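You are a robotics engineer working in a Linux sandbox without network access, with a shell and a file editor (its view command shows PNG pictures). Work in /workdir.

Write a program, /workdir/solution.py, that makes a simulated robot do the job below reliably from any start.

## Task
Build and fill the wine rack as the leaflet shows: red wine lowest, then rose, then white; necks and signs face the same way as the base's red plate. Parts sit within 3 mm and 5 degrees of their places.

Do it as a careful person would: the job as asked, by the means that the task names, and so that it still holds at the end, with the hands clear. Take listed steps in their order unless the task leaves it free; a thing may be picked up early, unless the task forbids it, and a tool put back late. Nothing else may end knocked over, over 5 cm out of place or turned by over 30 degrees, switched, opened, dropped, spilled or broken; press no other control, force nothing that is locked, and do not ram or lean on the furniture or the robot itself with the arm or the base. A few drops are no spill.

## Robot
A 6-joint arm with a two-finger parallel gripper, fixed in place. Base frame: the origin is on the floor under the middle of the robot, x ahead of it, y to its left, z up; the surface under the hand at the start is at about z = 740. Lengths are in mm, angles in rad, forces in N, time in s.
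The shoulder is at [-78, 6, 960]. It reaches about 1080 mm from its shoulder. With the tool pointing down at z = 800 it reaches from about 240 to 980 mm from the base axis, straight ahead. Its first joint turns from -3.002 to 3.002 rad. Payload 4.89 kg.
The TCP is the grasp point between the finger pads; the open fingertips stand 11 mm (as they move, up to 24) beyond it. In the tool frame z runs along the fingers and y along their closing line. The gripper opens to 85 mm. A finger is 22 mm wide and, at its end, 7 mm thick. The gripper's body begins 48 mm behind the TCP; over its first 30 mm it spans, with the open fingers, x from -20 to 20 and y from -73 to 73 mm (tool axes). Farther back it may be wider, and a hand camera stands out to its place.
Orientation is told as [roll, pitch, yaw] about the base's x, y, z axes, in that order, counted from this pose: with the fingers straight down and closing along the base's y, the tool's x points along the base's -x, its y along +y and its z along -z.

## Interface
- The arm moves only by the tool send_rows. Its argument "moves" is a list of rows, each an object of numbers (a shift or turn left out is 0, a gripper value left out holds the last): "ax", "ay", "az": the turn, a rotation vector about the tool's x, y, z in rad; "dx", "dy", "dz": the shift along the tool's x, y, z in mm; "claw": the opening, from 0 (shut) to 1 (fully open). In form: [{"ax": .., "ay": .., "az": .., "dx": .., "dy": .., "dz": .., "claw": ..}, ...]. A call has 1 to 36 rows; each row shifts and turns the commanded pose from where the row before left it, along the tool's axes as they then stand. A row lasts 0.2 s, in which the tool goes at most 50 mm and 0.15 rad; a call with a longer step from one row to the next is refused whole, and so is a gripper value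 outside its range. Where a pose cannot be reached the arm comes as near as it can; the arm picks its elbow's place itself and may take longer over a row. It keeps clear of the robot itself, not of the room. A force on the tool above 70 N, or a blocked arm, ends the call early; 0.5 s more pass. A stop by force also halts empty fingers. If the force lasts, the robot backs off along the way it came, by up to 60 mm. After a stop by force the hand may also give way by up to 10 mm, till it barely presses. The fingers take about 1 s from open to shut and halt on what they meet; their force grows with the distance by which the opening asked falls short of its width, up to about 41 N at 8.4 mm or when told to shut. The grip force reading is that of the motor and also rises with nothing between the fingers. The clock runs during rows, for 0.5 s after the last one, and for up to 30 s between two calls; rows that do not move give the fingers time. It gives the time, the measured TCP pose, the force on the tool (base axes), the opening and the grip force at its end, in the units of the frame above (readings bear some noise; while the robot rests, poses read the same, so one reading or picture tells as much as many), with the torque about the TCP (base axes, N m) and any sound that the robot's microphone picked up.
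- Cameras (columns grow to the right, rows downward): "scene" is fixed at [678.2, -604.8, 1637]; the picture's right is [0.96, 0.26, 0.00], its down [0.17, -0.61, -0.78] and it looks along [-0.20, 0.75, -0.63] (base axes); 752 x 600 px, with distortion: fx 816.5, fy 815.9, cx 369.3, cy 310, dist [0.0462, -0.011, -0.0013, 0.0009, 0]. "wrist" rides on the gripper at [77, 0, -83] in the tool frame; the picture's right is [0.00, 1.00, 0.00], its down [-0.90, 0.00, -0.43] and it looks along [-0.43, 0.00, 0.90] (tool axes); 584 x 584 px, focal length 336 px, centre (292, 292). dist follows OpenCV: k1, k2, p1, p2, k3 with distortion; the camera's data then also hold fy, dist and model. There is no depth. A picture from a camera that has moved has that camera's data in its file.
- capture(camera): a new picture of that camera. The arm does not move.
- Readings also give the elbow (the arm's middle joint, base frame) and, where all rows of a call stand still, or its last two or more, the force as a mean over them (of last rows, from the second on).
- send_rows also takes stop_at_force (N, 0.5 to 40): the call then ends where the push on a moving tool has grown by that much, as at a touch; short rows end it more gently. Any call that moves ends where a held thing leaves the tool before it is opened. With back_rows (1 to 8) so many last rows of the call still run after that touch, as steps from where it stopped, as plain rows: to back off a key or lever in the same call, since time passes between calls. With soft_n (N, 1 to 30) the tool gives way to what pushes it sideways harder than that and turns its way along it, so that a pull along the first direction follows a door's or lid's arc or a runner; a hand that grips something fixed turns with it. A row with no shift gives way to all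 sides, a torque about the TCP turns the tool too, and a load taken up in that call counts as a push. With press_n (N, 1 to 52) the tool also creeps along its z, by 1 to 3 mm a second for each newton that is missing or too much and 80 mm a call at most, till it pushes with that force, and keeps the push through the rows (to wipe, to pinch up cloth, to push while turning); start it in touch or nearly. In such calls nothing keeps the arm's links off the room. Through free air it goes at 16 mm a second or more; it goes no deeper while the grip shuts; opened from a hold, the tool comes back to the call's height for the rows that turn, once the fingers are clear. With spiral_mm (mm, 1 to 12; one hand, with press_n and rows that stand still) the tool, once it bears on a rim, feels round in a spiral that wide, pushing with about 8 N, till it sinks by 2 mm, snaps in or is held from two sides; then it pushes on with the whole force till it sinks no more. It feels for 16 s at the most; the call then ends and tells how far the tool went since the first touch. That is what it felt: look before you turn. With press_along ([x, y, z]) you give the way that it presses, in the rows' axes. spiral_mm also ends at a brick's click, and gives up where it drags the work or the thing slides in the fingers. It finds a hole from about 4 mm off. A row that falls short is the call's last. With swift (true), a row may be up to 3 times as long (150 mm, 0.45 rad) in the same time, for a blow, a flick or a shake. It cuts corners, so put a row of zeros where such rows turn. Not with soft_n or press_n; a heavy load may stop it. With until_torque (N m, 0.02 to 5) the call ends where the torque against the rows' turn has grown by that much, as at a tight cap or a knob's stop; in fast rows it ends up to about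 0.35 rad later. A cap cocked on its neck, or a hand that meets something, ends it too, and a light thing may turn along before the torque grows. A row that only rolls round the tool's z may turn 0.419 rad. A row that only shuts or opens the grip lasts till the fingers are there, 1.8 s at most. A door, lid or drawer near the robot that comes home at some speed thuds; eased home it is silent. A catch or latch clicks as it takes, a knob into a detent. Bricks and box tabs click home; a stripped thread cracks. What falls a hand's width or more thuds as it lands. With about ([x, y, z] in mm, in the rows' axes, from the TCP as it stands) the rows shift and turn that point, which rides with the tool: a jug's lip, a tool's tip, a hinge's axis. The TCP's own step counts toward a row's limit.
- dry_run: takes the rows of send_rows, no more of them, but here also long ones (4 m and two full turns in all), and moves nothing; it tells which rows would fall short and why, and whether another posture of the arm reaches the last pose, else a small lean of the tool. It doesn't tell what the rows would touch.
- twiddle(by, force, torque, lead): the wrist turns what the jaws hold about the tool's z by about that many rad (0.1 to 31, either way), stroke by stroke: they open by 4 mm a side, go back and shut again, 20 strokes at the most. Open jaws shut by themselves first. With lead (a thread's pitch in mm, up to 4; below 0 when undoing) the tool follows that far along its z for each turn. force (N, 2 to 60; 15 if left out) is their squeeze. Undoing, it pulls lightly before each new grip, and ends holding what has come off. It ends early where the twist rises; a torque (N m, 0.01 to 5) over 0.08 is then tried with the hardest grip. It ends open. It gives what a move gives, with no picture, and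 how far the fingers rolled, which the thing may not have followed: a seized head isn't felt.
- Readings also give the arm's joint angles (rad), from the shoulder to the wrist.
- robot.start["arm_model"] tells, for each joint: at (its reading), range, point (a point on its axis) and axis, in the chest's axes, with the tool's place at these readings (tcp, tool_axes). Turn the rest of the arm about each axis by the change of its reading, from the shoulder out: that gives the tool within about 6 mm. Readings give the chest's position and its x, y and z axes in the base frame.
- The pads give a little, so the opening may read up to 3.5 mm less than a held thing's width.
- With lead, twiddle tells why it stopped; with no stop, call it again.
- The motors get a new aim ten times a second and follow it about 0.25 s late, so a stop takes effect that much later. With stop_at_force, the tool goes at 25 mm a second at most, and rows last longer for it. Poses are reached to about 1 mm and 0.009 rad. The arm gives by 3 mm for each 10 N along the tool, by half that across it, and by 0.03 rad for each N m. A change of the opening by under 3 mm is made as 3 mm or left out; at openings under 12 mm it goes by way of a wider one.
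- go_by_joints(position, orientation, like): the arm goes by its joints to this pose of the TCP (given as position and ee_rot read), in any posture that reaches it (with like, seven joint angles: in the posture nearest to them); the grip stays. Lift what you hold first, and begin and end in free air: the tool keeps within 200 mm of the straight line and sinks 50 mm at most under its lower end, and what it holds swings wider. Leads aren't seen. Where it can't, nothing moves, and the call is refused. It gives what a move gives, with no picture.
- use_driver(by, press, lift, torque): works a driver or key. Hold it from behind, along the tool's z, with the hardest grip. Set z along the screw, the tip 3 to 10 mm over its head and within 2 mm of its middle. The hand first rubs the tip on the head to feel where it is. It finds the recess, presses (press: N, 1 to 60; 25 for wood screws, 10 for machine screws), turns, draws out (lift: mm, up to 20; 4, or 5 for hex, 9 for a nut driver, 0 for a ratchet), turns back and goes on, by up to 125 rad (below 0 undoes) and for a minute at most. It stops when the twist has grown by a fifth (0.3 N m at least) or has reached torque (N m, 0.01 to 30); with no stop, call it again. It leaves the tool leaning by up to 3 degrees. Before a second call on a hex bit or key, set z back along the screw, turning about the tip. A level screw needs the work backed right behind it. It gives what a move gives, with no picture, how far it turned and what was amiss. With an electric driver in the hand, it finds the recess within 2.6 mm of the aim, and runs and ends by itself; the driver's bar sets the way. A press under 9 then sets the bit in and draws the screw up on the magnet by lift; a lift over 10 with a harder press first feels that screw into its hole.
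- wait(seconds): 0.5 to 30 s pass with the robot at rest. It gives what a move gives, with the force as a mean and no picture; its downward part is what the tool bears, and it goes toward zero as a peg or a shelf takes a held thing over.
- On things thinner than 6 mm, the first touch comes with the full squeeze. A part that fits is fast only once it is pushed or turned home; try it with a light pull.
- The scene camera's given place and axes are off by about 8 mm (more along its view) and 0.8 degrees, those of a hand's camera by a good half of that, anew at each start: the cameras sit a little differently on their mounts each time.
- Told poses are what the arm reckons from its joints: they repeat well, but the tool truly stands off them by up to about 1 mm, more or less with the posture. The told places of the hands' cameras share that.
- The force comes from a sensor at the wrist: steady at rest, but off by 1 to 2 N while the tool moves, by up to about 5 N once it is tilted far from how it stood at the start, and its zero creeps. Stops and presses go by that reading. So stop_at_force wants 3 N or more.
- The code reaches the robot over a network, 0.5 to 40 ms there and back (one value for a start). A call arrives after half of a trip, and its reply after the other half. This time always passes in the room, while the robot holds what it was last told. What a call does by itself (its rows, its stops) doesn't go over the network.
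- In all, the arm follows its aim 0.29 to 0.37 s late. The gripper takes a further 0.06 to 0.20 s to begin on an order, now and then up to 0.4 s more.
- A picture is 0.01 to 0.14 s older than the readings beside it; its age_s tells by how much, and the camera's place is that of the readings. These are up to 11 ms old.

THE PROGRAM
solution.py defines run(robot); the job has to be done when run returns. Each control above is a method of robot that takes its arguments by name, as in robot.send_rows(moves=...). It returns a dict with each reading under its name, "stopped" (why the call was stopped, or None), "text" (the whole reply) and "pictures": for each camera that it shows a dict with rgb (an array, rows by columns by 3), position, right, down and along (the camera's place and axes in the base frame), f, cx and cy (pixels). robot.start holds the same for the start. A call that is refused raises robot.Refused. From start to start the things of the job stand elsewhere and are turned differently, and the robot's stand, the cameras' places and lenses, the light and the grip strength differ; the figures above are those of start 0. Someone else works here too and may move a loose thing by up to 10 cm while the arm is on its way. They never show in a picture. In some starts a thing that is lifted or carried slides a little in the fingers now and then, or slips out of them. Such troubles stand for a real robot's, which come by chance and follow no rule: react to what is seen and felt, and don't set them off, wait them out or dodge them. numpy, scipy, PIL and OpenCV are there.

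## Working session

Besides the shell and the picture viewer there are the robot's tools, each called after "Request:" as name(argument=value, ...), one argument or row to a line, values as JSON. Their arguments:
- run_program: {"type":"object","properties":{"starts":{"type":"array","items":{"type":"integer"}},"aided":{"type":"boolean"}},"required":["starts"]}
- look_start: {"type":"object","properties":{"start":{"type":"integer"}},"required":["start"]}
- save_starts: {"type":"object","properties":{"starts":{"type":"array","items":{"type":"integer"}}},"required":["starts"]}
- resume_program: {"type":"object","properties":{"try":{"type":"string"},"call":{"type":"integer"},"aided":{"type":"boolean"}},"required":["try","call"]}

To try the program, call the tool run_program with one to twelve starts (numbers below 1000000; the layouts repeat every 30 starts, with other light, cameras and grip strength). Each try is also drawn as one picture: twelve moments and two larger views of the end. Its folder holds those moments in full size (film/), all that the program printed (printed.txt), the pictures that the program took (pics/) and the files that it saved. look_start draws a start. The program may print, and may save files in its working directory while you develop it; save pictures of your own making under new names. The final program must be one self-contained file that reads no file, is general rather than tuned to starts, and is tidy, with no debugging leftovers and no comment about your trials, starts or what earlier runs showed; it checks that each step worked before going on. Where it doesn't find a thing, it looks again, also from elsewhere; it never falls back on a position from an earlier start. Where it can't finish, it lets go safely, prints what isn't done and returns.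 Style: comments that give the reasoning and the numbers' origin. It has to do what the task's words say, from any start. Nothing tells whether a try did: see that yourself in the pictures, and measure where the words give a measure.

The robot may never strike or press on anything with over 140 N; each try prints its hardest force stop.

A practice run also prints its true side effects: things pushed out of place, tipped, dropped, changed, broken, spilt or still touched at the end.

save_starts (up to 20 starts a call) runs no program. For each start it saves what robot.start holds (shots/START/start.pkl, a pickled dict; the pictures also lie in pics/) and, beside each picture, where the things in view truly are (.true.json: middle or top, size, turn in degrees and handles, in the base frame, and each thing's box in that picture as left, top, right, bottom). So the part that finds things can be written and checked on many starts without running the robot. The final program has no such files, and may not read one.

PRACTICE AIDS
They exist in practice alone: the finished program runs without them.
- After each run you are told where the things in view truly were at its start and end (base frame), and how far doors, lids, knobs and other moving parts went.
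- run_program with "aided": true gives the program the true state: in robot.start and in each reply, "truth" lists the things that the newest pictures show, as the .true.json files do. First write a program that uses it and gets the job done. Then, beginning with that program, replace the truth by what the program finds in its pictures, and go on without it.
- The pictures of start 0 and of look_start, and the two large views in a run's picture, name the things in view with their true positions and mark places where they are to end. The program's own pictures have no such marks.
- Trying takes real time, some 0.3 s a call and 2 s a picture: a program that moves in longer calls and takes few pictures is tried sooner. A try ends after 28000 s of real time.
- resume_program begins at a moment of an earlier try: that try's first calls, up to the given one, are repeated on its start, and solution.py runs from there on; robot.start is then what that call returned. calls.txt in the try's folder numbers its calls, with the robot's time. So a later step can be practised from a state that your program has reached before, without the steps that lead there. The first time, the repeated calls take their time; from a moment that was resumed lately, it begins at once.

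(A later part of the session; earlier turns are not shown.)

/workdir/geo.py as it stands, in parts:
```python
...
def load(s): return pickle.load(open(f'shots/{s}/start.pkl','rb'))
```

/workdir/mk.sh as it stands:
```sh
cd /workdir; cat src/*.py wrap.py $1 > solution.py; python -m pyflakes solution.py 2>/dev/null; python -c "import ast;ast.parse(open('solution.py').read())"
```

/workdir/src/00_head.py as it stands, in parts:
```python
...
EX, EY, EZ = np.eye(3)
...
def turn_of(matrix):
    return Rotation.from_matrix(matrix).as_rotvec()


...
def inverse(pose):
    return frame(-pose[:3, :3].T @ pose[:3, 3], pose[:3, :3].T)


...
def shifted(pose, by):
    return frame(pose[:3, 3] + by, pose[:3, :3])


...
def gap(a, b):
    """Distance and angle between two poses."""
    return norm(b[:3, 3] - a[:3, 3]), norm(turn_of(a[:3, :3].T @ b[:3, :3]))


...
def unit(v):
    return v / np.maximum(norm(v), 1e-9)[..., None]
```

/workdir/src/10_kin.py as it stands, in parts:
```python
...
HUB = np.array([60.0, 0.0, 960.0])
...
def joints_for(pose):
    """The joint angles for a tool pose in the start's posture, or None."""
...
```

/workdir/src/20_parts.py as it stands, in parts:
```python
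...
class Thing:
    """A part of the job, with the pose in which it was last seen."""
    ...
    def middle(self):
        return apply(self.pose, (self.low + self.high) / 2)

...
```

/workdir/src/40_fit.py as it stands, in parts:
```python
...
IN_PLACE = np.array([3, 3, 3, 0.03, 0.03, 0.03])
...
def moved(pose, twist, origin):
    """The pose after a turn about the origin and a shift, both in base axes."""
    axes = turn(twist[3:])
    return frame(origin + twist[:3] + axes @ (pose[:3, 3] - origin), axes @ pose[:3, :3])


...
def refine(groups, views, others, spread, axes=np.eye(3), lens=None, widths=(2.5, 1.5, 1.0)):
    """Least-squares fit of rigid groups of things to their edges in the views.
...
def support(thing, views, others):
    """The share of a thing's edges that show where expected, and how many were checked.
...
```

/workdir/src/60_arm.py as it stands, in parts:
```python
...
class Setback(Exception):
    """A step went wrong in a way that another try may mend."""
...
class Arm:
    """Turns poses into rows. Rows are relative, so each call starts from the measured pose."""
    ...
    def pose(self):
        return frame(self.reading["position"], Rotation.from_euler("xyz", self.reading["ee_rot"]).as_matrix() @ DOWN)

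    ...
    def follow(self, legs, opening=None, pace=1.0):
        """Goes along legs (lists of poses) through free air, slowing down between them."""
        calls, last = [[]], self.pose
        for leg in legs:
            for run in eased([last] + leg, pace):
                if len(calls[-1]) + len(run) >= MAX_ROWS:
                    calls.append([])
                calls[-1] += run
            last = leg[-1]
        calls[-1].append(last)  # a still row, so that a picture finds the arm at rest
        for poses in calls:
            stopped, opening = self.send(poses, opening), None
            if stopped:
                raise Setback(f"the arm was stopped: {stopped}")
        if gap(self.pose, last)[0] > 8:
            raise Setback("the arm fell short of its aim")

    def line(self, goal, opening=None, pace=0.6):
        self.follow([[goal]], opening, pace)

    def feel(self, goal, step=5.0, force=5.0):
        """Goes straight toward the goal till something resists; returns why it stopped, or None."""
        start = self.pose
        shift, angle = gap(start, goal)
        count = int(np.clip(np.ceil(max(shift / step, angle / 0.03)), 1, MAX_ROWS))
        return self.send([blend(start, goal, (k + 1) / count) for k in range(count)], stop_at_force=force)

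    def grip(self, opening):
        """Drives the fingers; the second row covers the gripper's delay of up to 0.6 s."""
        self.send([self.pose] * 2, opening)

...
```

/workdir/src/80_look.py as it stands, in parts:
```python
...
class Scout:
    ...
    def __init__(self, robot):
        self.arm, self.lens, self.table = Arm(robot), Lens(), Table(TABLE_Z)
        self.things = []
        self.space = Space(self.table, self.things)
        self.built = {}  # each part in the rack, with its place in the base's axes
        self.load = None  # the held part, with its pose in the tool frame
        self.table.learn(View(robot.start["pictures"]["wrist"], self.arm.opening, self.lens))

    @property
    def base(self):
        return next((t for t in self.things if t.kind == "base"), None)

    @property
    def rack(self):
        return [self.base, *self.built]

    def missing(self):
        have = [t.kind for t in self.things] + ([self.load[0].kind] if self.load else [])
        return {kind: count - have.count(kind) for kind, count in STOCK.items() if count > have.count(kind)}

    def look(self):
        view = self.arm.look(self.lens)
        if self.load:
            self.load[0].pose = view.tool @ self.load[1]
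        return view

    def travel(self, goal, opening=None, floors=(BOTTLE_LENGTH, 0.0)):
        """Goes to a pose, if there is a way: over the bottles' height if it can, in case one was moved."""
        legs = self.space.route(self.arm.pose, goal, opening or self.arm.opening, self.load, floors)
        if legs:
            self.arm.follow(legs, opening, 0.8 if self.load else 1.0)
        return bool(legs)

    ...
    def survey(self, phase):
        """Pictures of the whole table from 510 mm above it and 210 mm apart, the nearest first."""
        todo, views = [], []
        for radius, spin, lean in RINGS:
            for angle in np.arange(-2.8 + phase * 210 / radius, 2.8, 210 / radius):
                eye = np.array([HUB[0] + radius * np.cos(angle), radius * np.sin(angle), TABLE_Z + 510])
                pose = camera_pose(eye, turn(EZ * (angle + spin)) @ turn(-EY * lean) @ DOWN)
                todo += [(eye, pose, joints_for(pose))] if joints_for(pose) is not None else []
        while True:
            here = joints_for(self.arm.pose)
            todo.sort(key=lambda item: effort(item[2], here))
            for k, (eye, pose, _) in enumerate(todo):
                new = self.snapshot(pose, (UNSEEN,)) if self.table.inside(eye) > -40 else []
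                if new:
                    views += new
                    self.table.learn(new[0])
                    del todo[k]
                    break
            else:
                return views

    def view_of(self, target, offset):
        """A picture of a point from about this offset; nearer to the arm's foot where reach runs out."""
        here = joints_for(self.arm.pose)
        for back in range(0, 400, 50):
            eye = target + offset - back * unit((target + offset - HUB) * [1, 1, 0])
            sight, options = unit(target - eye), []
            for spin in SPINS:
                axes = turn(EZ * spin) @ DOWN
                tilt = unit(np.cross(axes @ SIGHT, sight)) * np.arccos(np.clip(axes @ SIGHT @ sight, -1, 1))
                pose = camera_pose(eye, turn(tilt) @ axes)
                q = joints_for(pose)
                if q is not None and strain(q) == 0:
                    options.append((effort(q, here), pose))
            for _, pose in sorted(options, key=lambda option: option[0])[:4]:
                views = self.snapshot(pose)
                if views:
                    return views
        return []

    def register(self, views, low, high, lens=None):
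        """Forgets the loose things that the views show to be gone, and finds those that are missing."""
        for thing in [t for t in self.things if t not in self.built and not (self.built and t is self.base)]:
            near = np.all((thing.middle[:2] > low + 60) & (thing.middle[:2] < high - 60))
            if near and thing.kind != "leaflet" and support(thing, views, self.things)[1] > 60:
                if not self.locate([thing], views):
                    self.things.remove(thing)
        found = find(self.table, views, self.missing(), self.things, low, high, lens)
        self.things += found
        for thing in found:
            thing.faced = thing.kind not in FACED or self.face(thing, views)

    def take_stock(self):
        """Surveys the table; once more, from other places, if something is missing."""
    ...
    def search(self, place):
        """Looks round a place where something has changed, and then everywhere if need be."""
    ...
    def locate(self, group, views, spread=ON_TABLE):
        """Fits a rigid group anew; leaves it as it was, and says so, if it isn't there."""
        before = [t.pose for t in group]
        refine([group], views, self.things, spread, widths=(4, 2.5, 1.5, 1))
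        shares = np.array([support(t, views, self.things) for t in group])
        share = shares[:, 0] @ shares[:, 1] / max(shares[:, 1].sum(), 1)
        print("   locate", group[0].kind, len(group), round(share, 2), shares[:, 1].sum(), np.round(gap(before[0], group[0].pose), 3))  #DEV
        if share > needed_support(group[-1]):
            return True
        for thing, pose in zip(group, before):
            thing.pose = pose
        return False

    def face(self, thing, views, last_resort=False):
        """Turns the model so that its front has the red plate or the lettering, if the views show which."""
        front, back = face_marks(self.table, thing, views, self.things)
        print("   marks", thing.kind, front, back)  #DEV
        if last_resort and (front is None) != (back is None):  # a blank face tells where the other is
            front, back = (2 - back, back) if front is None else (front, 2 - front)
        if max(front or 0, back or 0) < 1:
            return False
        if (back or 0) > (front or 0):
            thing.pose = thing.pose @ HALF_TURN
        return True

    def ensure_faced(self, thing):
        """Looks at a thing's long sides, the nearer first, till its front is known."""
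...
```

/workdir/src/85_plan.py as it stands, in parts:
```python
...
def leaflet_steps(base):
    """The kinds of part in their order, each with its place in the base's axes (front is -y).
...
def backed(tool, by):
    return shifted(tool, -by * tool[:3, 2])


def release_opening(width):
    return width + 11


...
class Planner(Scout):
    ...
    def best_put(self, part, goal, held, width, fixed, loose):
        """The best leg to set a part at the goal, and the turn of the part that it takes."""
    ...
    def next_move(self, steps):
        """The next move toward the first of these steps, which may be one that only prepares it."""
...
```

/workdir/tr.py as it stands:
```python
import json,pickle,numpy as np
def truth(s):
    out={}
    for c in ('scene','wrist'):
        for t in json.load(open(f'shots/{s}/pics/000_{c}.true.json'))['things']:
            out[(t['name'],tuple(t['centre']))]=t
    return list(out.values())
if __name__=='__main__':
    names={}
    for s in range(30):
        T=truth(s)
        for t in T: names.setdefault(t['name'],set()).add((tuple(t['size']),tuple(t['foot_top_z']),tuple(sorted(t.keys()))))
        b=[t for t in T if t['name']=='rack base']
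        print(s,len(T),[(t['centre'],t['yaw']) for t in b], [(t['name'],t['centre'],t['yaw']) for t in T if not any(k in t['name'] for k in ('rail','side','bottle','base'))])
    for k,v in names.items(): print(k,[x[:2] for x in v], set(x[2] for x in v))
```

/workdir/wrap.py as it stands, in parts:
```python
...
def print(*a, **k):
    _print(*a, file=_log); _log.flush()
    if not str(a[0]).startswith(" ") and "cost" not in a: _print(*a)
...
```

```bash
cd /workdir && cat old_90_job.txt; cat wrap.py dev.py fake.py t10.py
```

```text
# ---------------------------------------------------------------- grasps

BACK = 85.0  # the empty hand comes in from this far along its fingers
HOVER = 34.0  # a part is measured this high over its place; the deepest joint overlaps by 20 mm
Grasp = collections.namedtuple("Grasp", "cost pose opening width")  # the tool's pose in the part's axes


def bar_grasps(thing):
    """Across the thickness, from above. The camera sees about 95 mm along a held bar."""
    if "sign" in thing.kind:  # a sign has no notch on top, so its end must show
        places = [(30, 0), (45, 1), (60, 2.5)]
    elif thing.kind == "side board":
        places = [(0, 0), (25, 1), (-15, 1)]
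    else:  # a rail is full height only between its cradles and beside its notches
        places = [(0, 0), (71, 3)]
    for (x, extra), lean, (rise, opening, tight) in itertools.product(
            places, np.radians([0, 15, -15, 30, -30, 45, -45]), [(2, 29, 0), (9, 23, 2)]):
        axes = turn(EY * lean) @ DOWN  # the lean is about the pads' middle, 12 mm beyond the TCP
        pose = frame(np.array([-x, 0, thing.high[2] + rise - 12]) - 12 * axes[:, 2], axes)
        for side in (np.eye(4), HALF_TURN) if "sign" in thing.kind else (np.eye(4),):
            yield Grasp(extra + tight + 4 * abs(lean), side @ pose, opening, THICK)


def bottle_grasps():
    """Across the body near the centre of weight. At under 60 degrees to the axis the palm would touch."""
    for (z, extra), angle, side, (opening, tight) in itertools.product(
            [(84, 0), (96, 0.7)], (62, 72, 82, 90), (0, 1), [(76, 0)]):
        axes = turn(-EY * np.radians(angle)) @ DOWN @ turn(EZ * np.pi * side)
        if side == 0 or angle > 80:  # else the cap would fill the camera's picture
            yield Grasp(extra + tight + 0.5 * side, frame(z * EZ - 2 * axes[:, 2], axes), opening, 2 * BOTTLE_R)


def alike(thing):
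    """The turns about its own z that leave a part as it was."""
    if thing.is_bottle:
        return [frame(axes=turn(EZ * angle)) for angle in np.radians(np.arange(0, 360, 12))]
    return [np.eye(4)] if "sign" in thing.kind else [np.eye(4), HALF_TURN]


def backed(tool, by):
    return shifted(tool, -by * tool[:3, 2])


def release_opening(thing):
    return 2 * BOTTLE_R + 10 if thing.is_bottle else THICK + 12


class Builder(Scout):
    """Takes parts from the table and sets them in their places."""

    def awkward(self, path, room):
        """The cost of a move: little room and joints near their ends count against it."""
        return np.inf if room < 0 else max(0, 10 - room) / 3 + max(map(strain, path))

    def cost_to_pick(self, part, tool, grasp):
        if tool[2, 2] > 0.02:  # not from below
            return np.inf
        come, lift = straight(backed(tool, BACK), tool, 20), straight(tool, shifted(tool, HOVER * EZ), 20)
        if not (come and lift):
            return np.inf
        return self.awkward(come + lift, self.space.room(come + lift, grasp.opening, skip=[part]))

    def cost_to_put(self, part, goal, grip):
        tool = goal @ inverse(grip)
        if tool[2, 2] > 0.02:
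            return np.inf
        come, leave = straight(shifted(tool, HOVER * EZ), tool, 20), straight(tool, backed(tool, 45), 20)
        if not (come and leave):
            return np.inf
        room = self.space.room(come + leave, release_opening(part), skip=[part])
        if room > 0:  # the part itself is meant to touch the rack
            room = min(room, self.space.load_room(part, goal, self.rack))
        across = abs(tool[2, 1])  # a level grip carries the weight on both pads alike
        return self.awkward(come + leave, room) + 4 * across

    def choose(self, parts, goals):
        """The cheapest way (cost, part, grasp) to take one of the parts to one of the goals."""
        best, turns = (np.inf, None, None), alike(parts[0])
        for grasp in sorted(bottle_grasps() if parts[0].is_bottle else bar_grasps(parts[0]), key=lambda g: g.cost):
            if grasp.cost >= best[0]:
                break
            put = min(self.cost_to_put(parts[0], goal @ spin, inverse(grasp.pose)) for goal in goals for spin in turns)
            for part, spin in itertools.product(parts, turns):
                if grasp.cost + put < best[0]:
                    cost = grasp.cost + put + self.cost_to_pick(part, part.pose @ spin @ grasp.pose, grasp)
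                    if cost < best[0]:
                        best = (cost, part, grasp._replace(pose=spin @ grasp.pose))
        return best

    def pick(self, part, grasp):
        if part.is_bottle:  # the side view from the grasp's way tells too little of its distance
            views = self.view_of(apply(part.pose, [0, 0, BOTTLE_LENGTH]), 170 * EZ + 70 * unit((HUB - part.middle) * [1, 1, 0]))
            if not self.locate([part], views):
                raise Setback(f"the {part.kind} is not where it was", part.middle)
        else:
            views = []
        if not self.travel(backed(part.pose @ grasp.pose, BACK), grasp.opening):
            raise Setback(f"no way to the {part.kind}", part.middle)
        if not self.locate([part], views + [self.look()]):
            raise Setback(f"the {part.kind} is not where it was", part.middle)
        tool = part.pose @ grasp.pose
        self.arm.line(backed(tool, BACK - 25))
        if self.arm.feel(tool):
            self.arm.line(backed(tool, BACK))
            raise Setback(f"the fingers met something by the {part.kind}", part.middle)
        self.arm.grip(0)
        print("   gripped", self.arm.opening, self.arm.reading["grasp_force"], self.arm.force)  #DEV
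        if not -4.5 < self.arm.opening - grasp.width < 2:  # the pads give by up to 3.5 mm
            self.arm.grip(grasp.opening)
            self.arm.line(backed(tool, BACK))
            raise Setback(f"the grip on the {part.kind} failed", part.middle)
        grip = inverse(self.arm.pose) @ part.pose
        grip[1, 3] -= apply(grip, (part.low + part.high) / 2 * [0, 0, 1])[1] * 0
        self.things.remove(part)
        self.load = (part, inverse(grasp.pose) if False else grip)
        self.arm.line(shifted(self.arm.pose, HOVER * EZ), pace=0.3)

    def measure_grip(self, view):
        """Fits the held part in the picture: it may have slid along the pads or turned between them."""
        part = self.load[0]
        expected = part.pose
        spread = np.array([3, 0.4, 2, 0.004, 0.04, 0.004])
        axes = view.tool[:3, :3]
        refine([[part]], [view], [], spread, axes, widths=(4, 2.5, 1.5, 1))
        share, count = support(part, [view], [])
        print("   in hand", round(share, 2), count, np.round(axes.T @ (part.middle - apply(expected, (part.low + part.high) / 2)), 2), np.round(axes.T @ turn_of(part.pose[:3, :3] @ expected[:3, :3].T), 3))  #DEV
        self.load = (part, inverse(view.tool) @ part.pose)

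    def put(self, places):
        """Sets the held part down in one of these places of the rack; returns that place."""
        part = self.load[0]
        options = [(self.cost_to_put(part, self.base.pose @ place @ spin, self.load[1]), place @ spin, place)
                   for place in places for spin in alike(part)]
        cost, goal, place = min(options, key=lambda option: option[0])

        def tool(height):
            return shifted(self.base.pose @ goal @ inverse(self.load[1]), height * EZ)

        if cost == np.inf or not self.travel(tool(HOVER)):
            raise Setback(f"no way to the place of the {part.kind}")
        for _ in range(4):
            view = self.look()
            self.measure_grip(view)
            self.things.append(part)
            found = self.locate(self.rack, [view])
            self.things.remove(part)
            print("   off", np.round(tool(HOVER)[:3, 3] - self.arm.pose[:3, 3], 2), round(gap(tool(HOVER), self.arm.pose)[1], 4), found)  #DEV
            self.arm.line(tool(24))
            stopped = self.arm.feel(tool(-2), 2.5, 12)
            miss = apply(inverse(self.base.pose @ goal), apply(self.arm.pose @ self.load[1], (part.low + part.high) / 2)) - (part.low + part.high) / 2
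            high = self.arm.pose[2, 3] - tool(0)[2, 3]
            print("   down", stopped, np.round(miss, 2), round(high, 2), self.arm.force, self.arm.reading["ft_torque"])  #DEV
            if high < 2:
                break
            self.arm.line(tool(HOVER), pace=0.3)
        else:
            raise Setback(f"the {part.kind} does not go home")
        self.arm.grip(release_opening(part))
        self.load = None
        part.pose = self.base.pose @ goal
        self.things.append(part)
        self.built[part] = goal
        self.arm.line(backed(self.arm.pose, 45), pace=0.4)
        return place

    def check(self, part):
        views = self.view_of(part.middle, 230 * EZ)
        self.locate(self.rack, views)
        nominal = part.pose
        found = self.locate([part], views, IN_PLACE)
        print("   sits", found, np.round(self.base.pose[:3, :3].T @ (part.middle - apply(nominal, (part.low + part.high) / 2)), 2), np.round(self.base.pose[:3, :3].T @ turn_of(part.pose[:3, :3] @ nominal[:3, :3].T), 3))  #DEV
        part.pose = nominal

    def install(self, kind, places):
        for _ in range(5):
            try:
                self.ensure_faced(self.base)
                parts = [t for t in self.things if t.kind == kind and t not in self.built]
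                for part in parts:
                    self.ensure_faced(part)
                cost, part, grasp = self.choose(parts, [self.base.pose @ place for place in places])
                print(kind, round(self.arm.reading["clock"]), "cost", round(cost, 2), grasp and round(grasp.cost, 2))  #DEV
                if part is None:
                    raise RuntimeError("no grasp")
                self.pick(part, grasp)
                place = self.put(places)
                self.check(part)
                return place
            except Setback as setback:
                print(setback.args[0])
                if self.load:
                    raise
                if len(setback.args) > 1:
                    self.search(setback.args[1])
        raise RuntimeError("gave up")


# ---------------------------------------------------------------- the leaflet

LEVEL_PITCH, RAIL_Z, BOARD_Z, BOTTLE_Z = 78.0, 24.0, 48.0, 72.0  # from the notches' and cradles' depths
BOTTLE_FOOT_Y = 102.0  # measured in the leaflet's drawing from above


def leaflet_steps():
    """The kinds of part in their order, each with its places in the base's axes (front is -y)."""
    for level, wine in enumerate(WINES):
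        z = level * LEVEL_PITCH
        yield "oak rail", [level_frame(0, RAIL_Y, z + RAIL_Z, 0)]
        yield "dark rail", [level_frame(0, -RAIL_Y, z + RAIL_Z, 0)]
        yield wine, [frame((x, BOTTLE_FOOT_Y, z + BOTTLE_Z), turn(EX * np.pi / 2)) for x in (-CRADLE_X, CRADLE_X)]
        yield "side board", [level_frame(x, 0, z + BOARD_Z, np.pi / 2) for x in (-BOARD_X, BOARD_X)]
    yield "black sign", [level_frame(0, RAIL_Y, 3 * LEVEL_PITCH + RAIL_Z, 0)]
    yield "red sign", [level_frame(0, -RAIL_Y, 3 * LEVEL_PITCH + RAIL_Z, 0)]


def run(robot):
    builder = Builder(robot)
    builder.take_stock()
    for kind, places in leaflet_steps():
        while places:
            done = builder.install(kind, places)
            places = [place for place in places if place is not done]


# ---- DEV wrapper
import pickle as _pk, time as _tm, traceback as _tb
np.set_printoptions(precision=3, suppress=True, linewidth=200, legacy="1.25")
_run, _print, _B = run, print, Builder
_log, _cur = open("log.txt", "w"), {}
def print(*a, **k):
    _print(*a, file=_log); _log.flush()
    if not str(a[0]).startswith(" ") and "cost" not in a: _print(*a)
class Builder(_B):
    def __init__(self, robot):
        super().__init__(robot); _cur["b"] = self
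def _state():
    b = _cur.get("b")
    if b is None: return None
    return dict(things=[(t.kind, t.pose.copy(), b.built.get(t), t.faced) for t in b.things], load=b.load and (b.load[0].kind, b.load[1].copy()),
                lens=(b.lens.offset.copy(), b.lens.doubt), hull=b.table.hull, tone=b.table.tone)
class _R:
    def __init__(self, r): self.r, self.start, self.Refused, self.n, self.f = r, r.start, r.Refused, 0, open("rec.pkl", "wb"); self.last = r.start
    def __getattr__(self, name):
        def call(**k):
            st = _state(); out = getattr(self.r, name)(**k); self.n += 1
            rec = dict(n=self.n, name=name, state=st)
            if name == "capture":
                p = dict(out["pictures"][k["camera"]]); p["rgb"] = cv2.imencode(".png", np.ascontiguousarray(p["rgb"]))[1]
                rec.update(picture=p, opening=self.last["gripper_width"]); _print("  #", self.n, file=_log)
            else:
                self.last = out; rec.update(args=k, reading={a: b for a, b in out.items() if a != "pictures"})
                if out["stopped"]: _print("  #", self.n, "stopped:", out["stopped"], file=_log)
            _pk.dump(rec, self.f); self.f.flush()
            return out
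        return call
def run(robot):
    t0 = _tm.time()
    try: _run(_R(robot))
    except Exception: print("CRASH " + _tb.format_exc()[-700:])
    print("real s", round(_tm.time() - t0), "cpu", round(_tm.process_time()))
import pickle,glob,time,sys
exec(''.join(open(f).read() for f in sorted(glob.glob('/workdir/src/*.py'))))
np.set_printoptions(precision=3,suppress=True,linewidth=200,legacy="1.25")
from tr import truth
NAMES={'rack base':'base','dark neck rail':'dark rail','oak bottle rail':'oak rail','pale side board':'side board','red wine quarter bottle':'red wine','rose wine quarter bottle':'rose wine','white wine quarter bottle':'white wine','price sign':'red sign'}
def true_things(s):
    return [Thing(NAMES[t['name']],level_frame(*t['centre'][:2],740,np.radians(t['yaw']))) for t in truth(s%30)]
def survey_views(d):
    lens=Lens(); return lens,[View(c,r['gripper_width'],lens) for c,r in pickle.load(open(d+'/shots.pkl','rb'))]
def draw(v,things,scale=2,others=None,mask=True,gain=1.3):
    im=cv2.resize(np.clip(v.rgb[:,:,::-1]*gain,0,255).astype('u1'),None,fx=scale,fy=scale,interpolation=cv2.INTER_CUBIC)
    for t in things:
        P,D=t.outline(v.eye,3/v.f)
        if not len(P): continue
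        ok=v.sees(P,[o for o in (others or things) if o is not t],0)&~t.hides(v.eye,P+unit(v.eye-P)*1.5,-.3)
        for p in (v.pixels(P[ok])+.5)*scale-.5: cv2.circle(im,(int(p[0]*16),int(p[1]*16)),10,(255,255,0),-1,cv2.LINE_AA,4)
    if mask:
        cs,_=cv2.findContours(cv2.resize(v.free,None,fx=scale,fy=scale,interpolation=cv2.INTER_NEAREST),cv2.RETR_LIST,cv2.CHAIN_APPROX_NONE); cv2.drawContours(im,cs,-1,(0,0,255),1)
    return im
def grid(ims,n,name='v/a.png'):
    ims=ims+[ims[0]*0]*(-len(ims)%n)
    cv2.imwrite(name,np.vstack([np.hstack(ims[i:i+n]) for i in range(0,len(ims),n)]))
def records(d):
    f=open(d+'/rec.pkl','rb'); out={}
    while True:
        try: r=pickle.load(f)
        except EOFError: return out
        out[r['n']]=r
def restore(r):
    """things, load thing, view for a capture record"""
    st=r['state']; lens=Lens(); lens.offset,lens.doubt=st['lens']
    p=dict(r['picture']); p['rgb']=cv2.imdecode(p['rgb'],1); v=View(p,r['opening'],lens)
    things=[Thing(k,P) for k,P,b,f in st['things']]
    held=st['load'] and Thing(st['load'][0],v.tool@st['load'][1])
    return things,held,v
def show(d,ns,n=3,scale=1,**k):
    R=records(d); ims=[]
    for i in ns:
        things,held,v=restore(R[i]); im=draw(v,things+([held] if held else []),scale,**k); cv2.putText(im,str(i),(5,25),0,.8,(255,255,255),2); ims.append(im)
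    grid(ims,n)
from dev import *
class Fake:
    """kinematic stand-in with blank pictures"""
    def __init__(s,st): s.start=st; s.P=frame(st['position'],Rotation.from_euler('xyz',st['ee_rot']).as_matrix()@DOWN); s.t=0; s.w=85.
    def send_rows(s,moves,**k):
        assert 1<=len(moves)<=36
        for m in moves:
            d=np.array([m[k] for k in('dx','dy','dz')]);a=np.array([m[k] for k in('ax','ay','az')])
            assert norm(d)<=50 and norm(a)<=.15,(d,a)
            s.P=s.P@frame(d,turn(a)); s.w=m.get('claw',s.w/85)*85
        s.t+=.2*len(moves)+.5
        return dict(position=s.P[:3,3],ee_rot=Rotation.from_matrix(s.P[:3,:3]@DOWN).as_euler('xyz'),gripper_width=s.w,stopped=None,clock=s.t,contact_force=[0,0,0])
if __name__=='__main__':
  for s in (0,4,12,29):
    st=pickle.load(open(f'shots/{s}/start.pkl','rb')); f=Fake(st); sc=Scout(f)
    lens,views=survey_views(f'runs/009_start{s+30}')
    print(sc.table.hull is not None)
    for v in views: sc.table.learn(v)
    sc.look=lambda:(print(f.P[:3,3].round(),end=' '),views[0])[1]
    t0=time.time(); n=len(sc.survey()); print('\n',n,f.t,time.time()-t0)
from fake import *
def setup(s):
    st=pickle.load(open(f'shots/{s%30}/start.pkl','rb')); b=Planner(Fake(st))
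    T,hull,off=pickle.load(open(f'lay/{s}.pkl','rb')); b.things+=[Thing(k,p) for k,p in T]; b.table.outline(hull)
    tb=[t for t in true_things(s) if t.kind=='base'][0]; b.base.pose=tb.pose
    return b
def ab(k): return ''.join(w[0] for w in k.split()) if k!='rose wine' else 'pw'
def sim(b):
    t0=time.time(); out=[]; steps=leaflet_steps(b.base); here=shifted(b.arm.pose,[0,0,1160-b.arm.pose[2,3]]); n=0
    while steps:
        if not any(t.kind==steps[0][0] for t in b.loose): steps=steps[1:]; continue
        m=b.next_move(steps); n+=1; tag=''
        if m.cost==np.inf or n>6:
            out.append(ab(steps[0][0])+'FAIL'); part=[t for t in b.loose if t.kind==steps[0][0]][0]; part.pose=b.base.pose@steps[0][1]; b.built[part]=steps[0][1]; steps=steps[1:]; n=0; continue
        part,g=m.part,m.grasp
        if not b.space.route(here,backed(part.pose@g.pose,BACK),g.opening,None,(188,0)): tag+='!way1'
        leg,sp=b.best_put(part,m.goal,g.held,g.width,b.fixed,b.loose)
        if part is b.base: sp=np.eye(4); tag+=f'({gap(part.pose,m.goal)[0]:.0f})'
        else:
            b.things.remove(part)
            if not b.space.route(shifted(part.pose@g.pose,HOVER*EZ),shifted(m.goal@sp@g.held,HOVER*EZ),g.width,(part,inverse(g.held)),(188,0)): tag+='!way2'
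            b.things.append(part)
        here=backed(m.goal@sp@g.held,LEAVE); part.pose=m.goal@sp
        if m.place is not None: b.built[part]=m.place; steps=steps[1:]; n=0; out.append(f'{ab(part.kind)}{m.cost:.0f}{tag}')
        else: out.append(f'[{ab(part.kind)}{"" if part.upright else "_"}{m.cost:.0f}{tag}]')
    return ' '.join(out)+f' {time.time()-t0:.0f}s'
if __name__=='__main__':
  for s in map(int,sys.argv[1:]):
    b=setup(s); print(s,round(norm(b.base.middle[:2]-HUB[:2])),sim(b),flush=True)
```

View /workdir/start0/pics/000_scene.png

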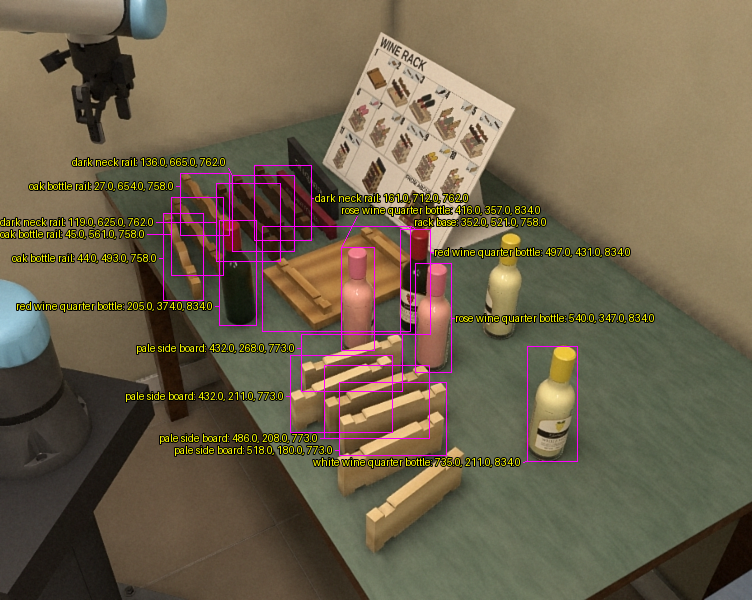

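```bash
cd /workdir && ls runs runs/010_start* | head -60; ls v; cat shots/0/pics/000_scene.true.json | head -60
```

```text
runs:
002_start1
004_start0
005_start0
006_start0
007_start1
008_start29
009_start30
009_start31
009_start34
009_start40
009_start42
009_start43
009_start46
009_start49
009_start54
009_start59
010_start64
010_start72
010_start84
010_start89

runs/010_start64:
calls.txt
film
film.png
pics
printed.txt
shots.pkl
solution.py

runs/010_start72:
calls.txt
film
film.png
pics
printed.txt
shots.pkl
solution.py

runs/010_start84:
calls.txt
film
film.png
pics
printed.txt
shots.pkl
solution.py

runs/010_start89:
calls.txt
film
film.png
pics
printed.txt
shots.pkl
solution.py
a.png
b.png
m0.png
m1.png
m2.png
m3.png
m4.png
s0.png
{"time_s": 0.0, "things": [{"name": "rack base", "centre": [352.0, 521.0, 758.0], "size": [250.0, 180.0, 36.0], "yaw": -131.0, "tilt": 0, "foot_top_z": [740.0, 776.0], "box": [262, 226, 410, 331]}, {"name": "dark neck rail", "centre": [119.0, 625.0, 762.0], "size": [236.0, 16.0, 44.0], "yaw": -42.0, "tilt": 0, "foot_top_z": [740.0, 784.0], "box": [216, 183, 280, 261]}, {"name": "oak bottle rail", "centre": [44.0, 493.0, 758.0], "size": [236.0, 16.0, 36.0], "yaw": -53.0, "tilt": 0, "foot_top_z": [740.0, 776.0], "box": [163, 213, 203, 300]}, {"name": "red wine quarter bottle", "centre": [205.0, 374.0, 834.0], "size": [52.0, 52.0, 188.0], "yaw": -144.0, "tilt": 0, "foot_top_z": [740.0, 928.0], "box": [219, 220, 256, 325]}, {"name": "red wine quarter bottle", "centre": [497.0, 431.0, 834.0], "size": [52.0, 52.0, 188.0], "yaw": -12.0, "tilt": 0, "foot_top_z": [740.0, 928.0], "box": [400, 229, 430, 334]}, {"name": "pale side board", "centre": [432.0, 268.0, 773.0], "size": [162.0, 16.0, 66.0], "yaw": 41.0, "tilt": 0, "foot_top_z": [740.0, 806.0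], "box": [301, 334, 402, 391]}, {"name": "pale side board", "centre": [432.0, 211.0, 773.0], "size": [162.0, 16.0, 66.0], "yaw": 45.0, "tilt": 0, "foot_top_z": [740.0, 806.0], "box": [290, 355, 392, 432]}, {"name": "dark neck rail", "centre": [136.0, 665.0, 762.0], "size": [236.0, 16.0, 44.0], "yaw": -43.0, "tilt": 0, "foot_top_z": [740.0, 784.0], "box": [232, 175, 294, 251]}, {"name": "oak bottle rail", "centre": [45.0, 561.0, 758.0], "size": [236.0, 16.0, 36.0], "yaw": -45.0, "tilt": 0, "foot_top_z": [740.0, 776.0], "box": [171, 197, 223, 275]}, {"name": "rose wine quarter bottle", "centre": [416.0, 357.0, 834.0], "size": [52.0, 52.0, 188.0], "yaw": 137.0, "tilt": 0, "foot_top_z": [740.0, 928.0], "box": [341, 247, 374, 350]}, {"name": "rose wine quarter bottle", "centre": [540.0, 347.0, 834.0], "size": [52.0, 52.0, 188.0], "yaw": 150.0, "tilt": 0, "foot_top_z": [740.0, 928.0], "box": [415, 263, 451, 372]}, {"name": "pale side board", "centre": [486.0, 208.0, 773.0], "size": [162.0, 16.0, 66.0], "yaw": 42.0, "tilt": 0, "foot_top_z": [740.0, 806.0], "box": [324, 365, 429, 438]}, {"name": "pale side board", "centre": [518.0, 180.0, 773.0], "size": [162.0, 16.0, 66.0], "yaw": 40.0, "tilt": 0, "foot_top_z": [740.0, 806.0], "box": [339, 382, 446, 455]}, {"name": "dark neck rail", "centre": [161.0, 712.0, 762.0], "size": [236.0, 16.0, 44.0], "yaw": -46.0, "tilt": 0, "foot_top_z": [740.0, 784.0], "box": [254, 165, 311, 240]}, {"name": "oak bottle rail", "centre": [27.0, 654.0, 758.0], "size": [236.0, 16.0, 36.0], "yaw": 137.0, "tilt": 0, "foot_top_z": [740.0, 776.0], "box": [180, 173, 229, 235]}, {"name": "white wine quarter bottle", "centre": [735.0, 211.0, 834.0], "size": [52.0, 52.0, 188.0], "yaw": 29.0, "tilt": 0, "foot_top_z": [740.0, 928.0], "box": [527, 346, 577, 461]}]}
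```

```bash
cd /workdir && cat > src/90_job.py <<'EOF'
# ---------------------------------------------------------------- doing the job

IN_HAND = np.array([3, 0.7, 2, 0.004, 0.04, 0.004])  # a part can slide and turn along the pads, hardly across
TRIES = 14  # moves and setbacks allowed for one step of the leaflet


class GiveUp(Exception):
    """The job cannot be finished."""


class Builder(Planner):
    """Carries out the planner's moves and checks each stage."""

    def holds(self, width):
        return -4.5 < self.arm.opening - width < 2  # the pads give by up to 3.5 mm

    def pick(self, part, grasp):
        """Looks from above, then from close by, feels its way in and lifts the part."""
        near = joints_for(backed(part.pose @ grasp.pose, BACK))
        inward = unit((HUB - part.middle) * [1, 1, 0])
        views = self.view_of(part.middle, 70 * inward + (self.table.z + 380 - part.middle[2]) * EZ, near)
        self.confirm(part, views)
        self.inspect(views)
        if not self.travel(backed(part.pose @ grasp.pose, BACK), grasp.opening):
            self.shunned.append(part.pose @ grasp.pose)
            raise Setback(f"no way to the {part.kind}")
        self.confirm(part, views + [self.look()])
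        tool = part.pose @ grasp.pose
        self.arm.line(backed(tool, BACK - 25))
        met = self.arm.feel(tool)
        if not met:
            self.arm.grip(0)
        print("   gripped", met, self.arm.opening, self.arm.reading["grasp_force"], self.arm.force, np.round(gap(tool, self.arm.pose), 3))  #DEV
        if met or not self.holds(grasp.width):
            self.arm.grip(grasp.opening)
            self.arm.line(backed(tool, BACK), pace=0.3)
            self.shunned.append(tool)
            raise Setback(f"the grip on the {part.kind} failed", part.middle)
        if part is not self.base:
            self.things.remove(part)
            self.load = (part, inverse(grasp.held))
            self.arm.line(shifted(self.arm.pose, HOVER * EZ), pace=0.2)
            print("   lifted", self.arm.opening, self.arm.force, self.arm.reading["ft_torque"])  #DEV

    def measure_grip(self, view):
        """Fits the held part in a picture."""
        part, axes = self.load[0], view.tool[:3, :3]
        expected = Thing(part.kind, part.pose)
        refine([[part]], [view], [], IN_HAND, axes, widths=(4, 2.5, 1.5, 1))
        share, count = support(part, [view], [])
        print("   in hand", round(share, 2), count, np.round(axes.T @ (part.middle - expected.middle), 2), np.round(axes.T @ turn_of(part.pose[:3, :3] @ expected.pose[:3, :3].T), 3))  #DEV
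        self.load = (part, inverse(view.tool) @ part.pose)

    def put(self, goal, place, width):
        """Sets the held part down at a goal pose, which for a place in the rack follows the base."""
        part = self.load[0]
        leg, spin = self.best_put(part, goal, inverse(self.load[1]), width, self.fixed, self.loose)
        if spin is None or leg.blockers:
            raise Setback(f"no room to set the {part.kind} down")

        def tool(height):
            target = goal if place is None else self.base.pose @ place
            return shifted(target @ spin @ inverse(self.load[1]), height * EZ)

        if not self.travel(tool(HOVER)):
            self.shunned.append(tool(0))
            raise Setback(f"no way to set the {part.kind} down")
        for _ in range(3):
            view = self.look()
            self.measure_grip(view)
            if place is not None:
                self.confirm(self.base, [view])
            print("   off", np.round(tool(HOVER)[:3, 3] - self.arm.pose[:3, 3], 2), round(gap(tool(HOVER), self.arm.pose)[1], 4))  #DEV
            self.arm.line(tool(26), pace=0.2)
            stopped = self.arm.feel(tool(-3), 2.0, 8)
            high = self.arm.pose[2, 3] - tool(0)[2, 3]
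            print("   down", stopped, np.round(self.arm.pose[:3, 3] - tool(0)[:3, 3], 2), self.arm.force, self.arm.reading["ft_torque"])  #DEV
            if high < 2.5:
                break
            self.arm.line(tool(HOVER), pace=0.2)
        else:
            raise Setback(f"the {part.kind} does not go home")
        self.arm.grip(release_opening(width))
        part.pose = tool(0) @ self.load[1]
        self.load = None
        self.things.append(part)
        self.arm.line(backed(self.arm.pose, LEAVE), pace=0.3)
        views = self.view_of(part.middle, 260 * EZ)
        if place is None:
            self.confirm(part, views)
            return
        self.built[part] = place @ spin
        self.confirm(self.base, views)
        nominal = Thing(part.kind, part.pose)
        found = self.locate([part], views, IN_PLACE)
        axes = self.base.pose[:3, :3]
        print("   sits", found, np.round(axes.T @ (part.middle - nominal.middle), 2), np.round(axes.T @ turn_of(part.pose[:3, :3] @ nominal.pose[:3, :3].T), 3))  #DEV
        part.pose = nominal.pose

    def drag(self, goal, grasp):
        """Slides the base over the table by its cleat."""
        self.arm.line(shifted(self.arm.pose, (goal[:3, 3] - self.base.pose[:3, 3]) * [1, 1, 0]), pace=0.15)
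        self.base.pose = goal
        self.arm.grip(grasp.opening)
        self.arm.line(backed(self.arm.pose, LEAVE), pace=0.3)
        self.confirm(self.base, self.view_of(self.base.middle, 330 * EZ))

    def advance(self, steps):
        """Makes one move toward the first of these steps."""
        for thing in [t for t in self.things if t is self.base or t.kind == steps[0][0]]:
            self.ensure_faced(thing)
        move = self.next_move(steps)
        if move.cost == np.inf:
            raise GiveUp(f"there is no way to set the {steps[0][0]} in its place")
        print(" ==", len(self.built), move.part.kind, move.place is not None, "t", round(self.arm.reading["clock"]), "cost", round(move.cost, 2), round(move.grasp.cost, 2))  #DEV
        self.pick(move.part, move.grasp)
        if move.part is self.base:
            self.drag(move.goal, move.grasp)
        else:
            self.put(move.goal, move.place, move.grasp.width)

    def build(self):
        self.take_stock()
        if self.missing():
            raise GiveUp(f"not found: {self.missing()}")
        self.ensure_faced(self.base)
        steps = leaflet_steps(self.base)
        for done in range(len(steps)):
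            for _ in range(TRIES):
                try:
                    self.advance(steps[done:])
                except Setback as setback:
                    print(setback.args[0])
                    if self.load:
                        raise
                    if len(setback.args) > 1:
                        self.search(setback.args[1])
                if len(self.built) > done:
                    break
            else:
                raise GiveUp(f"the {steps[done][0]} could not be set in its place")


def run(robot):
    builder = Builder(robot)
    try:
        builder.build()
    except GiveUp as reason:
        print(f"Not done: {reason}")
EOF
python - <<'EOF'
import re
p='/workdir/src/80_look.py'; s=open(p).read()
s=s.replace('''    def view_of(self, target, offset):
        """A picture of a point from about this offset; nearer to the arm's foot where reach runs out."""
        here = joints_for(self.arm.pose)
''','''    def view_of(self, target, offset, near=None):
        """A picture of a point from about this offset; nearer to the arm's foot where reach runs out."""
        here = self.arm.joints if near is None else near
''')
s=s.replace('''            here = joints_for(self.arm.pose)
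            todo.sort''','''            here = self.arm.joints
            todo.sort''')
s=s.replace('''        before = [t.pose for t in group]
        refine([group], views, self.things, spread, widths=(4, 2.5, 1.5, 1))
        shares = np.array([support(t, views, self.things) for t in group])
''','''        before = [t.pose for t in group]
        refine([group], views, self.everything, spread, widths=(4, 2.5, 1.5, 1))
        shares = np.array([support(t, views, self.everything) for t in group])
''')
s=s.replace('''    def missing(self):
        have = [t.kind for t in self.things] + ([self.load[0].kind] if self.load else [])
''','''    @property
    def everything(self):
        return self.things + ([self.load[0]] if self.load else [])

    def missing(self):
        have = [t.kind for t in self.everything]
''')
s=s.replace('''    def face(self, thing, views, last_resort=False):''','''    def confirm(self, thing, views):
        """Fits a thing anew, the base together with all that is built on it."""
        if not self.locate(self.rack if thing is self.base else [thing], views):
            raise Setback(f"the {thing.kind} is not where it was", thing.middle)

    def inspect(self, views):
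        """Checks that nothing else in these views has been moved."""
        print("   inspect", [(t.kind[:6], *np.round(support(t, views, self.everything), 2)) for t in self.things if support(t, views, self.everything)[1] > 10 and support(t, views, self.everything)[0] < 0.7])  #DEV

    def face(self, thing, views, last_resort=False):''')
s=s.replace('''                if not self.locate([thing], views):
                    raise Setback(f"the {thing.kind} is not where it was", thing.middle)
                thing.faced''','''                self.confirm(thing, views)
                thing.faced''')
open(p,'w').write(s)
p='/workdir/src/60_arm.py'; s=open(p).read()
s=s.replace('''    @property
    def opening(self):''','''    @property
    def joints(self):
        return np.delete(self.reading["joint angles"], 2)  # the third of the seven stands still

    @property
    def opening(self):''')
s=s.replace('''        if gap(self.pose, last)[0] > 8:
            raise''','''        if gap(self.pose, last)[0] > 8:
            print("   short", self.reading["text"], last)  #DEV
            raise''')
open(p,'w').write(s)
EOF
python - <<'EOF'
from dev import *
st=pickle.load(open('/workdir/shots/0/start.pkl','rb')); print([k for k in st]); 
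a=Arm(type('R',(),{'start':st})); print(joints_for(a.pose)); print({k:v for k,v in st.items() if 'joint' in k})
EOF
```

```text
['stopped', 'text', 'clock', 'position', 'ee_rot', 'contact_force', 'ft_torque', 'gripper_width', 'grasp_force', 'joint angles', 'elbow', 'chest position', 'chest axes', 'pictures', 'arm_model']
[1.528 0.072 1.866 1.938 1.571 1.528]
{'joint angles': [1.529, 0.072, 0.0, 1.866, 1.937, 1.571, 1.527]}
```

```bash
cd /workdir && sh mk.sh
```

```text
(no output)
```

Request:
run_program(
  starts=[30,31,34],
)

```text
start 30: the program ran to its end; ended at 267 s after 138 calls; force stops 0; side effects: rack neck rail2 is still touched; picture: runs/011_start30/film.png
truly, at the start (base frame, mm): rack base middle [352.0, 521.0, 758.0], turned -131.0 degrees; dark neck rail middle [119.0, 625.0, 762.0], turned -42.0 degrees; oak bottle rail middle [44.0, 493.0, 758.0], turned -53.0 degrees; red wine quarter bottle middle [205.0, 374.0, 834.0], turned -144.0 degrees; red wine quarter bottle middle [497.0, 431.0, 834.0], turned -12.0 degrees; pale side board middle [432.0, 268.0, 773.0], turned 41.0 degrees; pale side board middle [432.0, 211.0, 773.0], turned 45.0 degrees; dark neck rail middle [136.0, 665.0, 762.0], turned -43.0 degrees; oak bottle rail middle [45.0, 561.0, 758.0], turned -45.0 degrees; rose wine quarter bottle middle [416.0, 357.0, 834.0], turned 137.0 degrees; rose wine quarter bottle middle [540.0, 347.0, 834.0], turned 150.0 degrees; pale side board middle [486.0, 208.0, 773.0], turned 42.0 degrees; pale side board middle [518.0, 180.0, 773.0], turned 40.0 degrees; dark neck rail middle [161.0, 712.0, 762.0], turned -46.0 degrees; oak bottle rail middle [27.0, 654.0, 758.0], turned 137.0 degrees; white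 wine quarter bottle middle [735.0, 211.0, 834.0], turned 29.0 degrees
truly, at the end (base frame, mm): rack base middle [352.0, 521.0, 758.0], turned -131.0 degrees; dark neck rail middle [119.0, 625.0, 762.0], turned -42.0 degrees; oak bottle rail middle [393.0, 485.0, 782.0], turned -131.0 degrees; red wine quarter bottle middle [205.0, 374.0, 834.0], turned -144.0 degrees; red wine quarter bottle middle [497.0, 431.0, 834.0], turned -12.0 degrees; pale side board middle [432.0, 268.0, 773.0], turned 41.0 degrees; pale side board middle [432.0, 211.0, 773.0], turned 45.0 degrees; dark neck rail middle [136.0, 665.0, 762.0], turned -43.0 degrees; oak bottle rail middle [45.0, 561.0, 758.0], turned -45.0 degrees; rose wine quarter bottle middle [416.0, 357.0, 834.0], turned 137.0 degrees; rose wine quarter bottle middle [540.0, 347.0, 834.0], turned 150.0 degrees; pale side board middle [486.0, 208.0, 773.0], turned 42.0 degrees; pale side board middle [518.0, 180.0, 773.0], turned 40.0 degrees; dark neck rail middle [310.0, 557.0, 819.0], turned -131.0 degrees; oak bottle rail middle [27.0, 654.0, 758.0], turned 137.0 degrees; white wine quarter bottle middle [735.0, 211.0, 834.0], turned 29.0 degrees
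the base is not where it was
CRASH try: _run(_R(robot))
         ~~~~^^^^^^^^^^^
  File "solution.py", line 1792, in run
    builder.build()
    ~~~~~~~~~~~~~^^
  File "solution.py", line 1776, in build
    self.advance(steps[done:])
    ~~~~~~~~~~~~^^^^^^^^^^^^^^
  File "solution.py", line 1765, in advance
    self.put(move.goal, move.place, move.grasp.width)
    ~~~~~~~~^^^^^^^^^^^^^^^^^^^^^^^^^^^^^^^^^^^^^^^^^
  File "solution.py", line 1717, in put
    self.confirm(self.base, [view])
    ~~~~~~~~~~~~^^^^^^^^^^^^^^^^^^^
  File "solution.py", line 1255, in confirm
    raise Setback(f"the {thing.kind} is not where it was", thing.middle)
<run_path>.Setback: ('the base is not where it was', array([352.416, 520.881, 758.   ]))

real s 215 cpu 35

start 31: the program ran to its end; ended at 858 s after 391 calls; force stops 0; side effects: none; picture: runs/011_start31/film.png
truly, at the start (base frame, mm): rack base middle [312.0, 459.0, 758.0], turned -146.0 degrees; dark neck rail middle [151.0, 532.0, 762.0], turned 44.0 degrees; oak bottle rail middle [-56.0, 577.0, 758.0], turned -42.0 degrees; red wine quarter bottle middle [476.0, 566.0, 834.0], turned -130.0 degrees; red wine quarter bottle middle [699.0, 273.0, 834.0], turned -53.0 degrees; pale side board middle [363.0, 287.0, 773.0], turned 50.0 degrees; pale side board middle [401.0, 249.0, 773.0], turned 52.0 degrees; dark neck rail middle [107.0, 694.0, 762.0], turned -45.0 degrees; oak bottle rail middle [15.0, 649.0, 758.0], turned -76.0 degrees; rose wine quarter bottle middle [600.0, 564.0, 834.0], turned -145.0 degrees; rose wine quarter bottle middle [467.0, 379.0, 834.0], turned 40.0 degrees; pale side board middle [429.0, 214.0, 773.0], turned 45.0 degrees; pale side board middle [465.0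, 188.0, 773.0], turned 52.0 degrees; dark neck rail middle [135.0, 738.0, 762.0], turned -43.0 degrees; oak bottle rail middle [195.0, 532.0, 758.0], turned 45.0 degrees; white wine quarter bottle middle [544.0, 50.0, 834.0], turned 79.0 degrees
truly, at the end (base frame, mm): rack base middle [312.0, 459.0, 758.0], turned -145.0 degrees; dark neck rail middle [282.0, 505.0, 942.0], turned 34.0 degrees; oak bottle rail middle [344.0, 414.0, 860.0], turned -145.0 degrees; red wine quarter bottle middle [284.0, 429.0, 812.0], turned 35.0 degrees; red wine quarter bottle middle [350.0, 475.0, 812.0], turned -145.0 degrees; pale side board middle [388.0, 511.0, 821.0], turned 124.0 degrees; pale side board middle [237.0, 407.0, 821.0], turned -55.0 degrees; dark neck rail middle [281.0, 504.0, 786.0], turned -145.0 degrees; oak bottle rail middle [343.0, 414.0, 782.0], turned -145.0 degrees; rose wine quarter bottle middle [283.0, 432.0, 890.0], turned -146.0 degrees; rose wine quarter bottle middle [351.0, 475.0, 890.0], turned 34.0 degrees; pale side board middle [389.0, 512.0, 899.0], turned -55.0 degrees; pale side board middle [237.0, 408.0, 899.0], turned -55.0 degrees; dark neck rail middle [282.0, 505.0, 864.0], turned -146.0 degrees; oak bottle rail middle [344.0, 415.0, 938.0], turned 34.0 degrees; white wine quarter bottle middle [351.0, 476.0, 968.0], turned -147.0 degrees
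real s 680 cpu 59

start 34: the program ran to its end; ended at 371 s after 165 calls; force stops 0; side effects: none; picture: runs/011_start34/film.png
truly, at the start (base frame, mm): rack base middle [415.0, 598.0, 758.0], turned -37.0 degrees; dark neck rail middle [159.0, 859.0, 762.0], turned -46.0 degrees; oak bottle rail middle [100.0, 728.0, 758.0], turned -44.0 degrees; red wine quarter bottle middle [739.0, 434.0, 834.0], turned -69.0 degrees; red wine quarter bottle middle [842.0, 301.0, 834.0], turned -61.0 degrees; pale side board middle [490.0, 421.0, 773.0], turned 55.0 degrees; pale side board middle [544.0, 394.0, 773.0], turned 50.0 degrees; dark neck rail middle [255.0, 834.0, 762.0], turned -49.0 degrees; oak bottle rail middle [145.0, 740.0, 758.0], turned -49.0 degrees; rose wine quarter bottle middle [388.0, 414.0, 834.0], turned -46.0 degrees; rose wine quarter bottle middle [644.0, 558.0, 834.0], turned -169.0 degrees; pale side board middle [572.0, 354.0, 773.0], turned 50.0 degrees; pale side board middle [605.0, 327.0, 773.0], turned 42.0 degrees; dark neck rail middle [416.0, 890.0, 762.0], turned -41.0 degrees; oak bottle rail middle [176.0, 785.0, 758.0], turned -44.0 degrees; white wine quarter bottle middle [743.0, 635.0, 834.0], turned 119.0 degrees
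truly, at the end (base frame, mm): rack base middle [415.0, 598.0, 758.0], turned -37.0 degrees; dark neck rail middle [153.0, 856.0, 762.0], turned -49.0 degrees; oak bottle rail middle [448.0, 642.0, 782.0], turned 143.0 degrees; red wine quarter bottle middle [388.0, 630.0, 812.0], turned 143.0 degrees; red wine quarter bottle middle [452.0, 582.0, 812.0], turned 143.0 degrees; pale side board middle [490.0, 421.0, 773.0], turned 55.0 degrees; pale side board middle [487.0, 543.0, 821.0], turned 53.0 degrees; dark neck rail middle [381.0, 555.0, 786.0], turned 143.0 degrees; oak bottle rail middle [447.0, 642.0, 860.0], turned -37.0 degrees; rose wine quarter bottle middle [388.0, 414.0, 834.0], turned -46.0 degrees; rose wine quarter bottle middle [644.0, 558.0, 834.0], turned -169.0 degrees; pale side board middle [572.0, 354.0, 773.0], turned 50.0 degrees; pale side board middle [605.0, 327.0, 773.0], turned 42.0 degrees; dark neck rail middle [416.0, 890.0, 762.0], turned -41.0 degrees; oak bottle rail middle [176.0, 785.0, 758.0], turned -44.0 degrees; white wine quarter bottle middle [743.0, 635.0, 834.0], turned 119.0 degrees
no way to the red wine
the arm was stopped: stopped in row 7: the held thing left the tool; the commanded pose is now the measured one
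CRASH d
    self.advance(steps[done:])
    ~~~~~~~~~~~~^^^^^^^^^^^^^^
  File "solution.py", line 1761, in advance
    self.pick(move.part, move.grasp)
    ~~~~~~~~~^^^^^^^^^^^^^^^^^^^^^^^
  File "solution.py", line 1687, in pick
    self.arm.line(shifted(self.arm.pose, HOVER * EZ), pace=0.2)
    ~~~~~~~~~~~~~^^^^^^^^^^^^^^^^^^^^^^^^^^^^^^^^^^^^^^^^^^^^^^
  File "solution.py", line 942, in line
    self.follow([[goal]], opening, pace)
    ~~~~~~~~~~~^^^^^^^^^^^^^^^^^^^^^^^^^
  File "solution.py", line 936, in follow
    raise Setback(f"the arm was stopped: {stopped}")
<run_path>.Setback: the arm was stopped: stopped in row 7: the held thing left the tool; the commanded pose is now the measured one

real s 302 cpu 34
```

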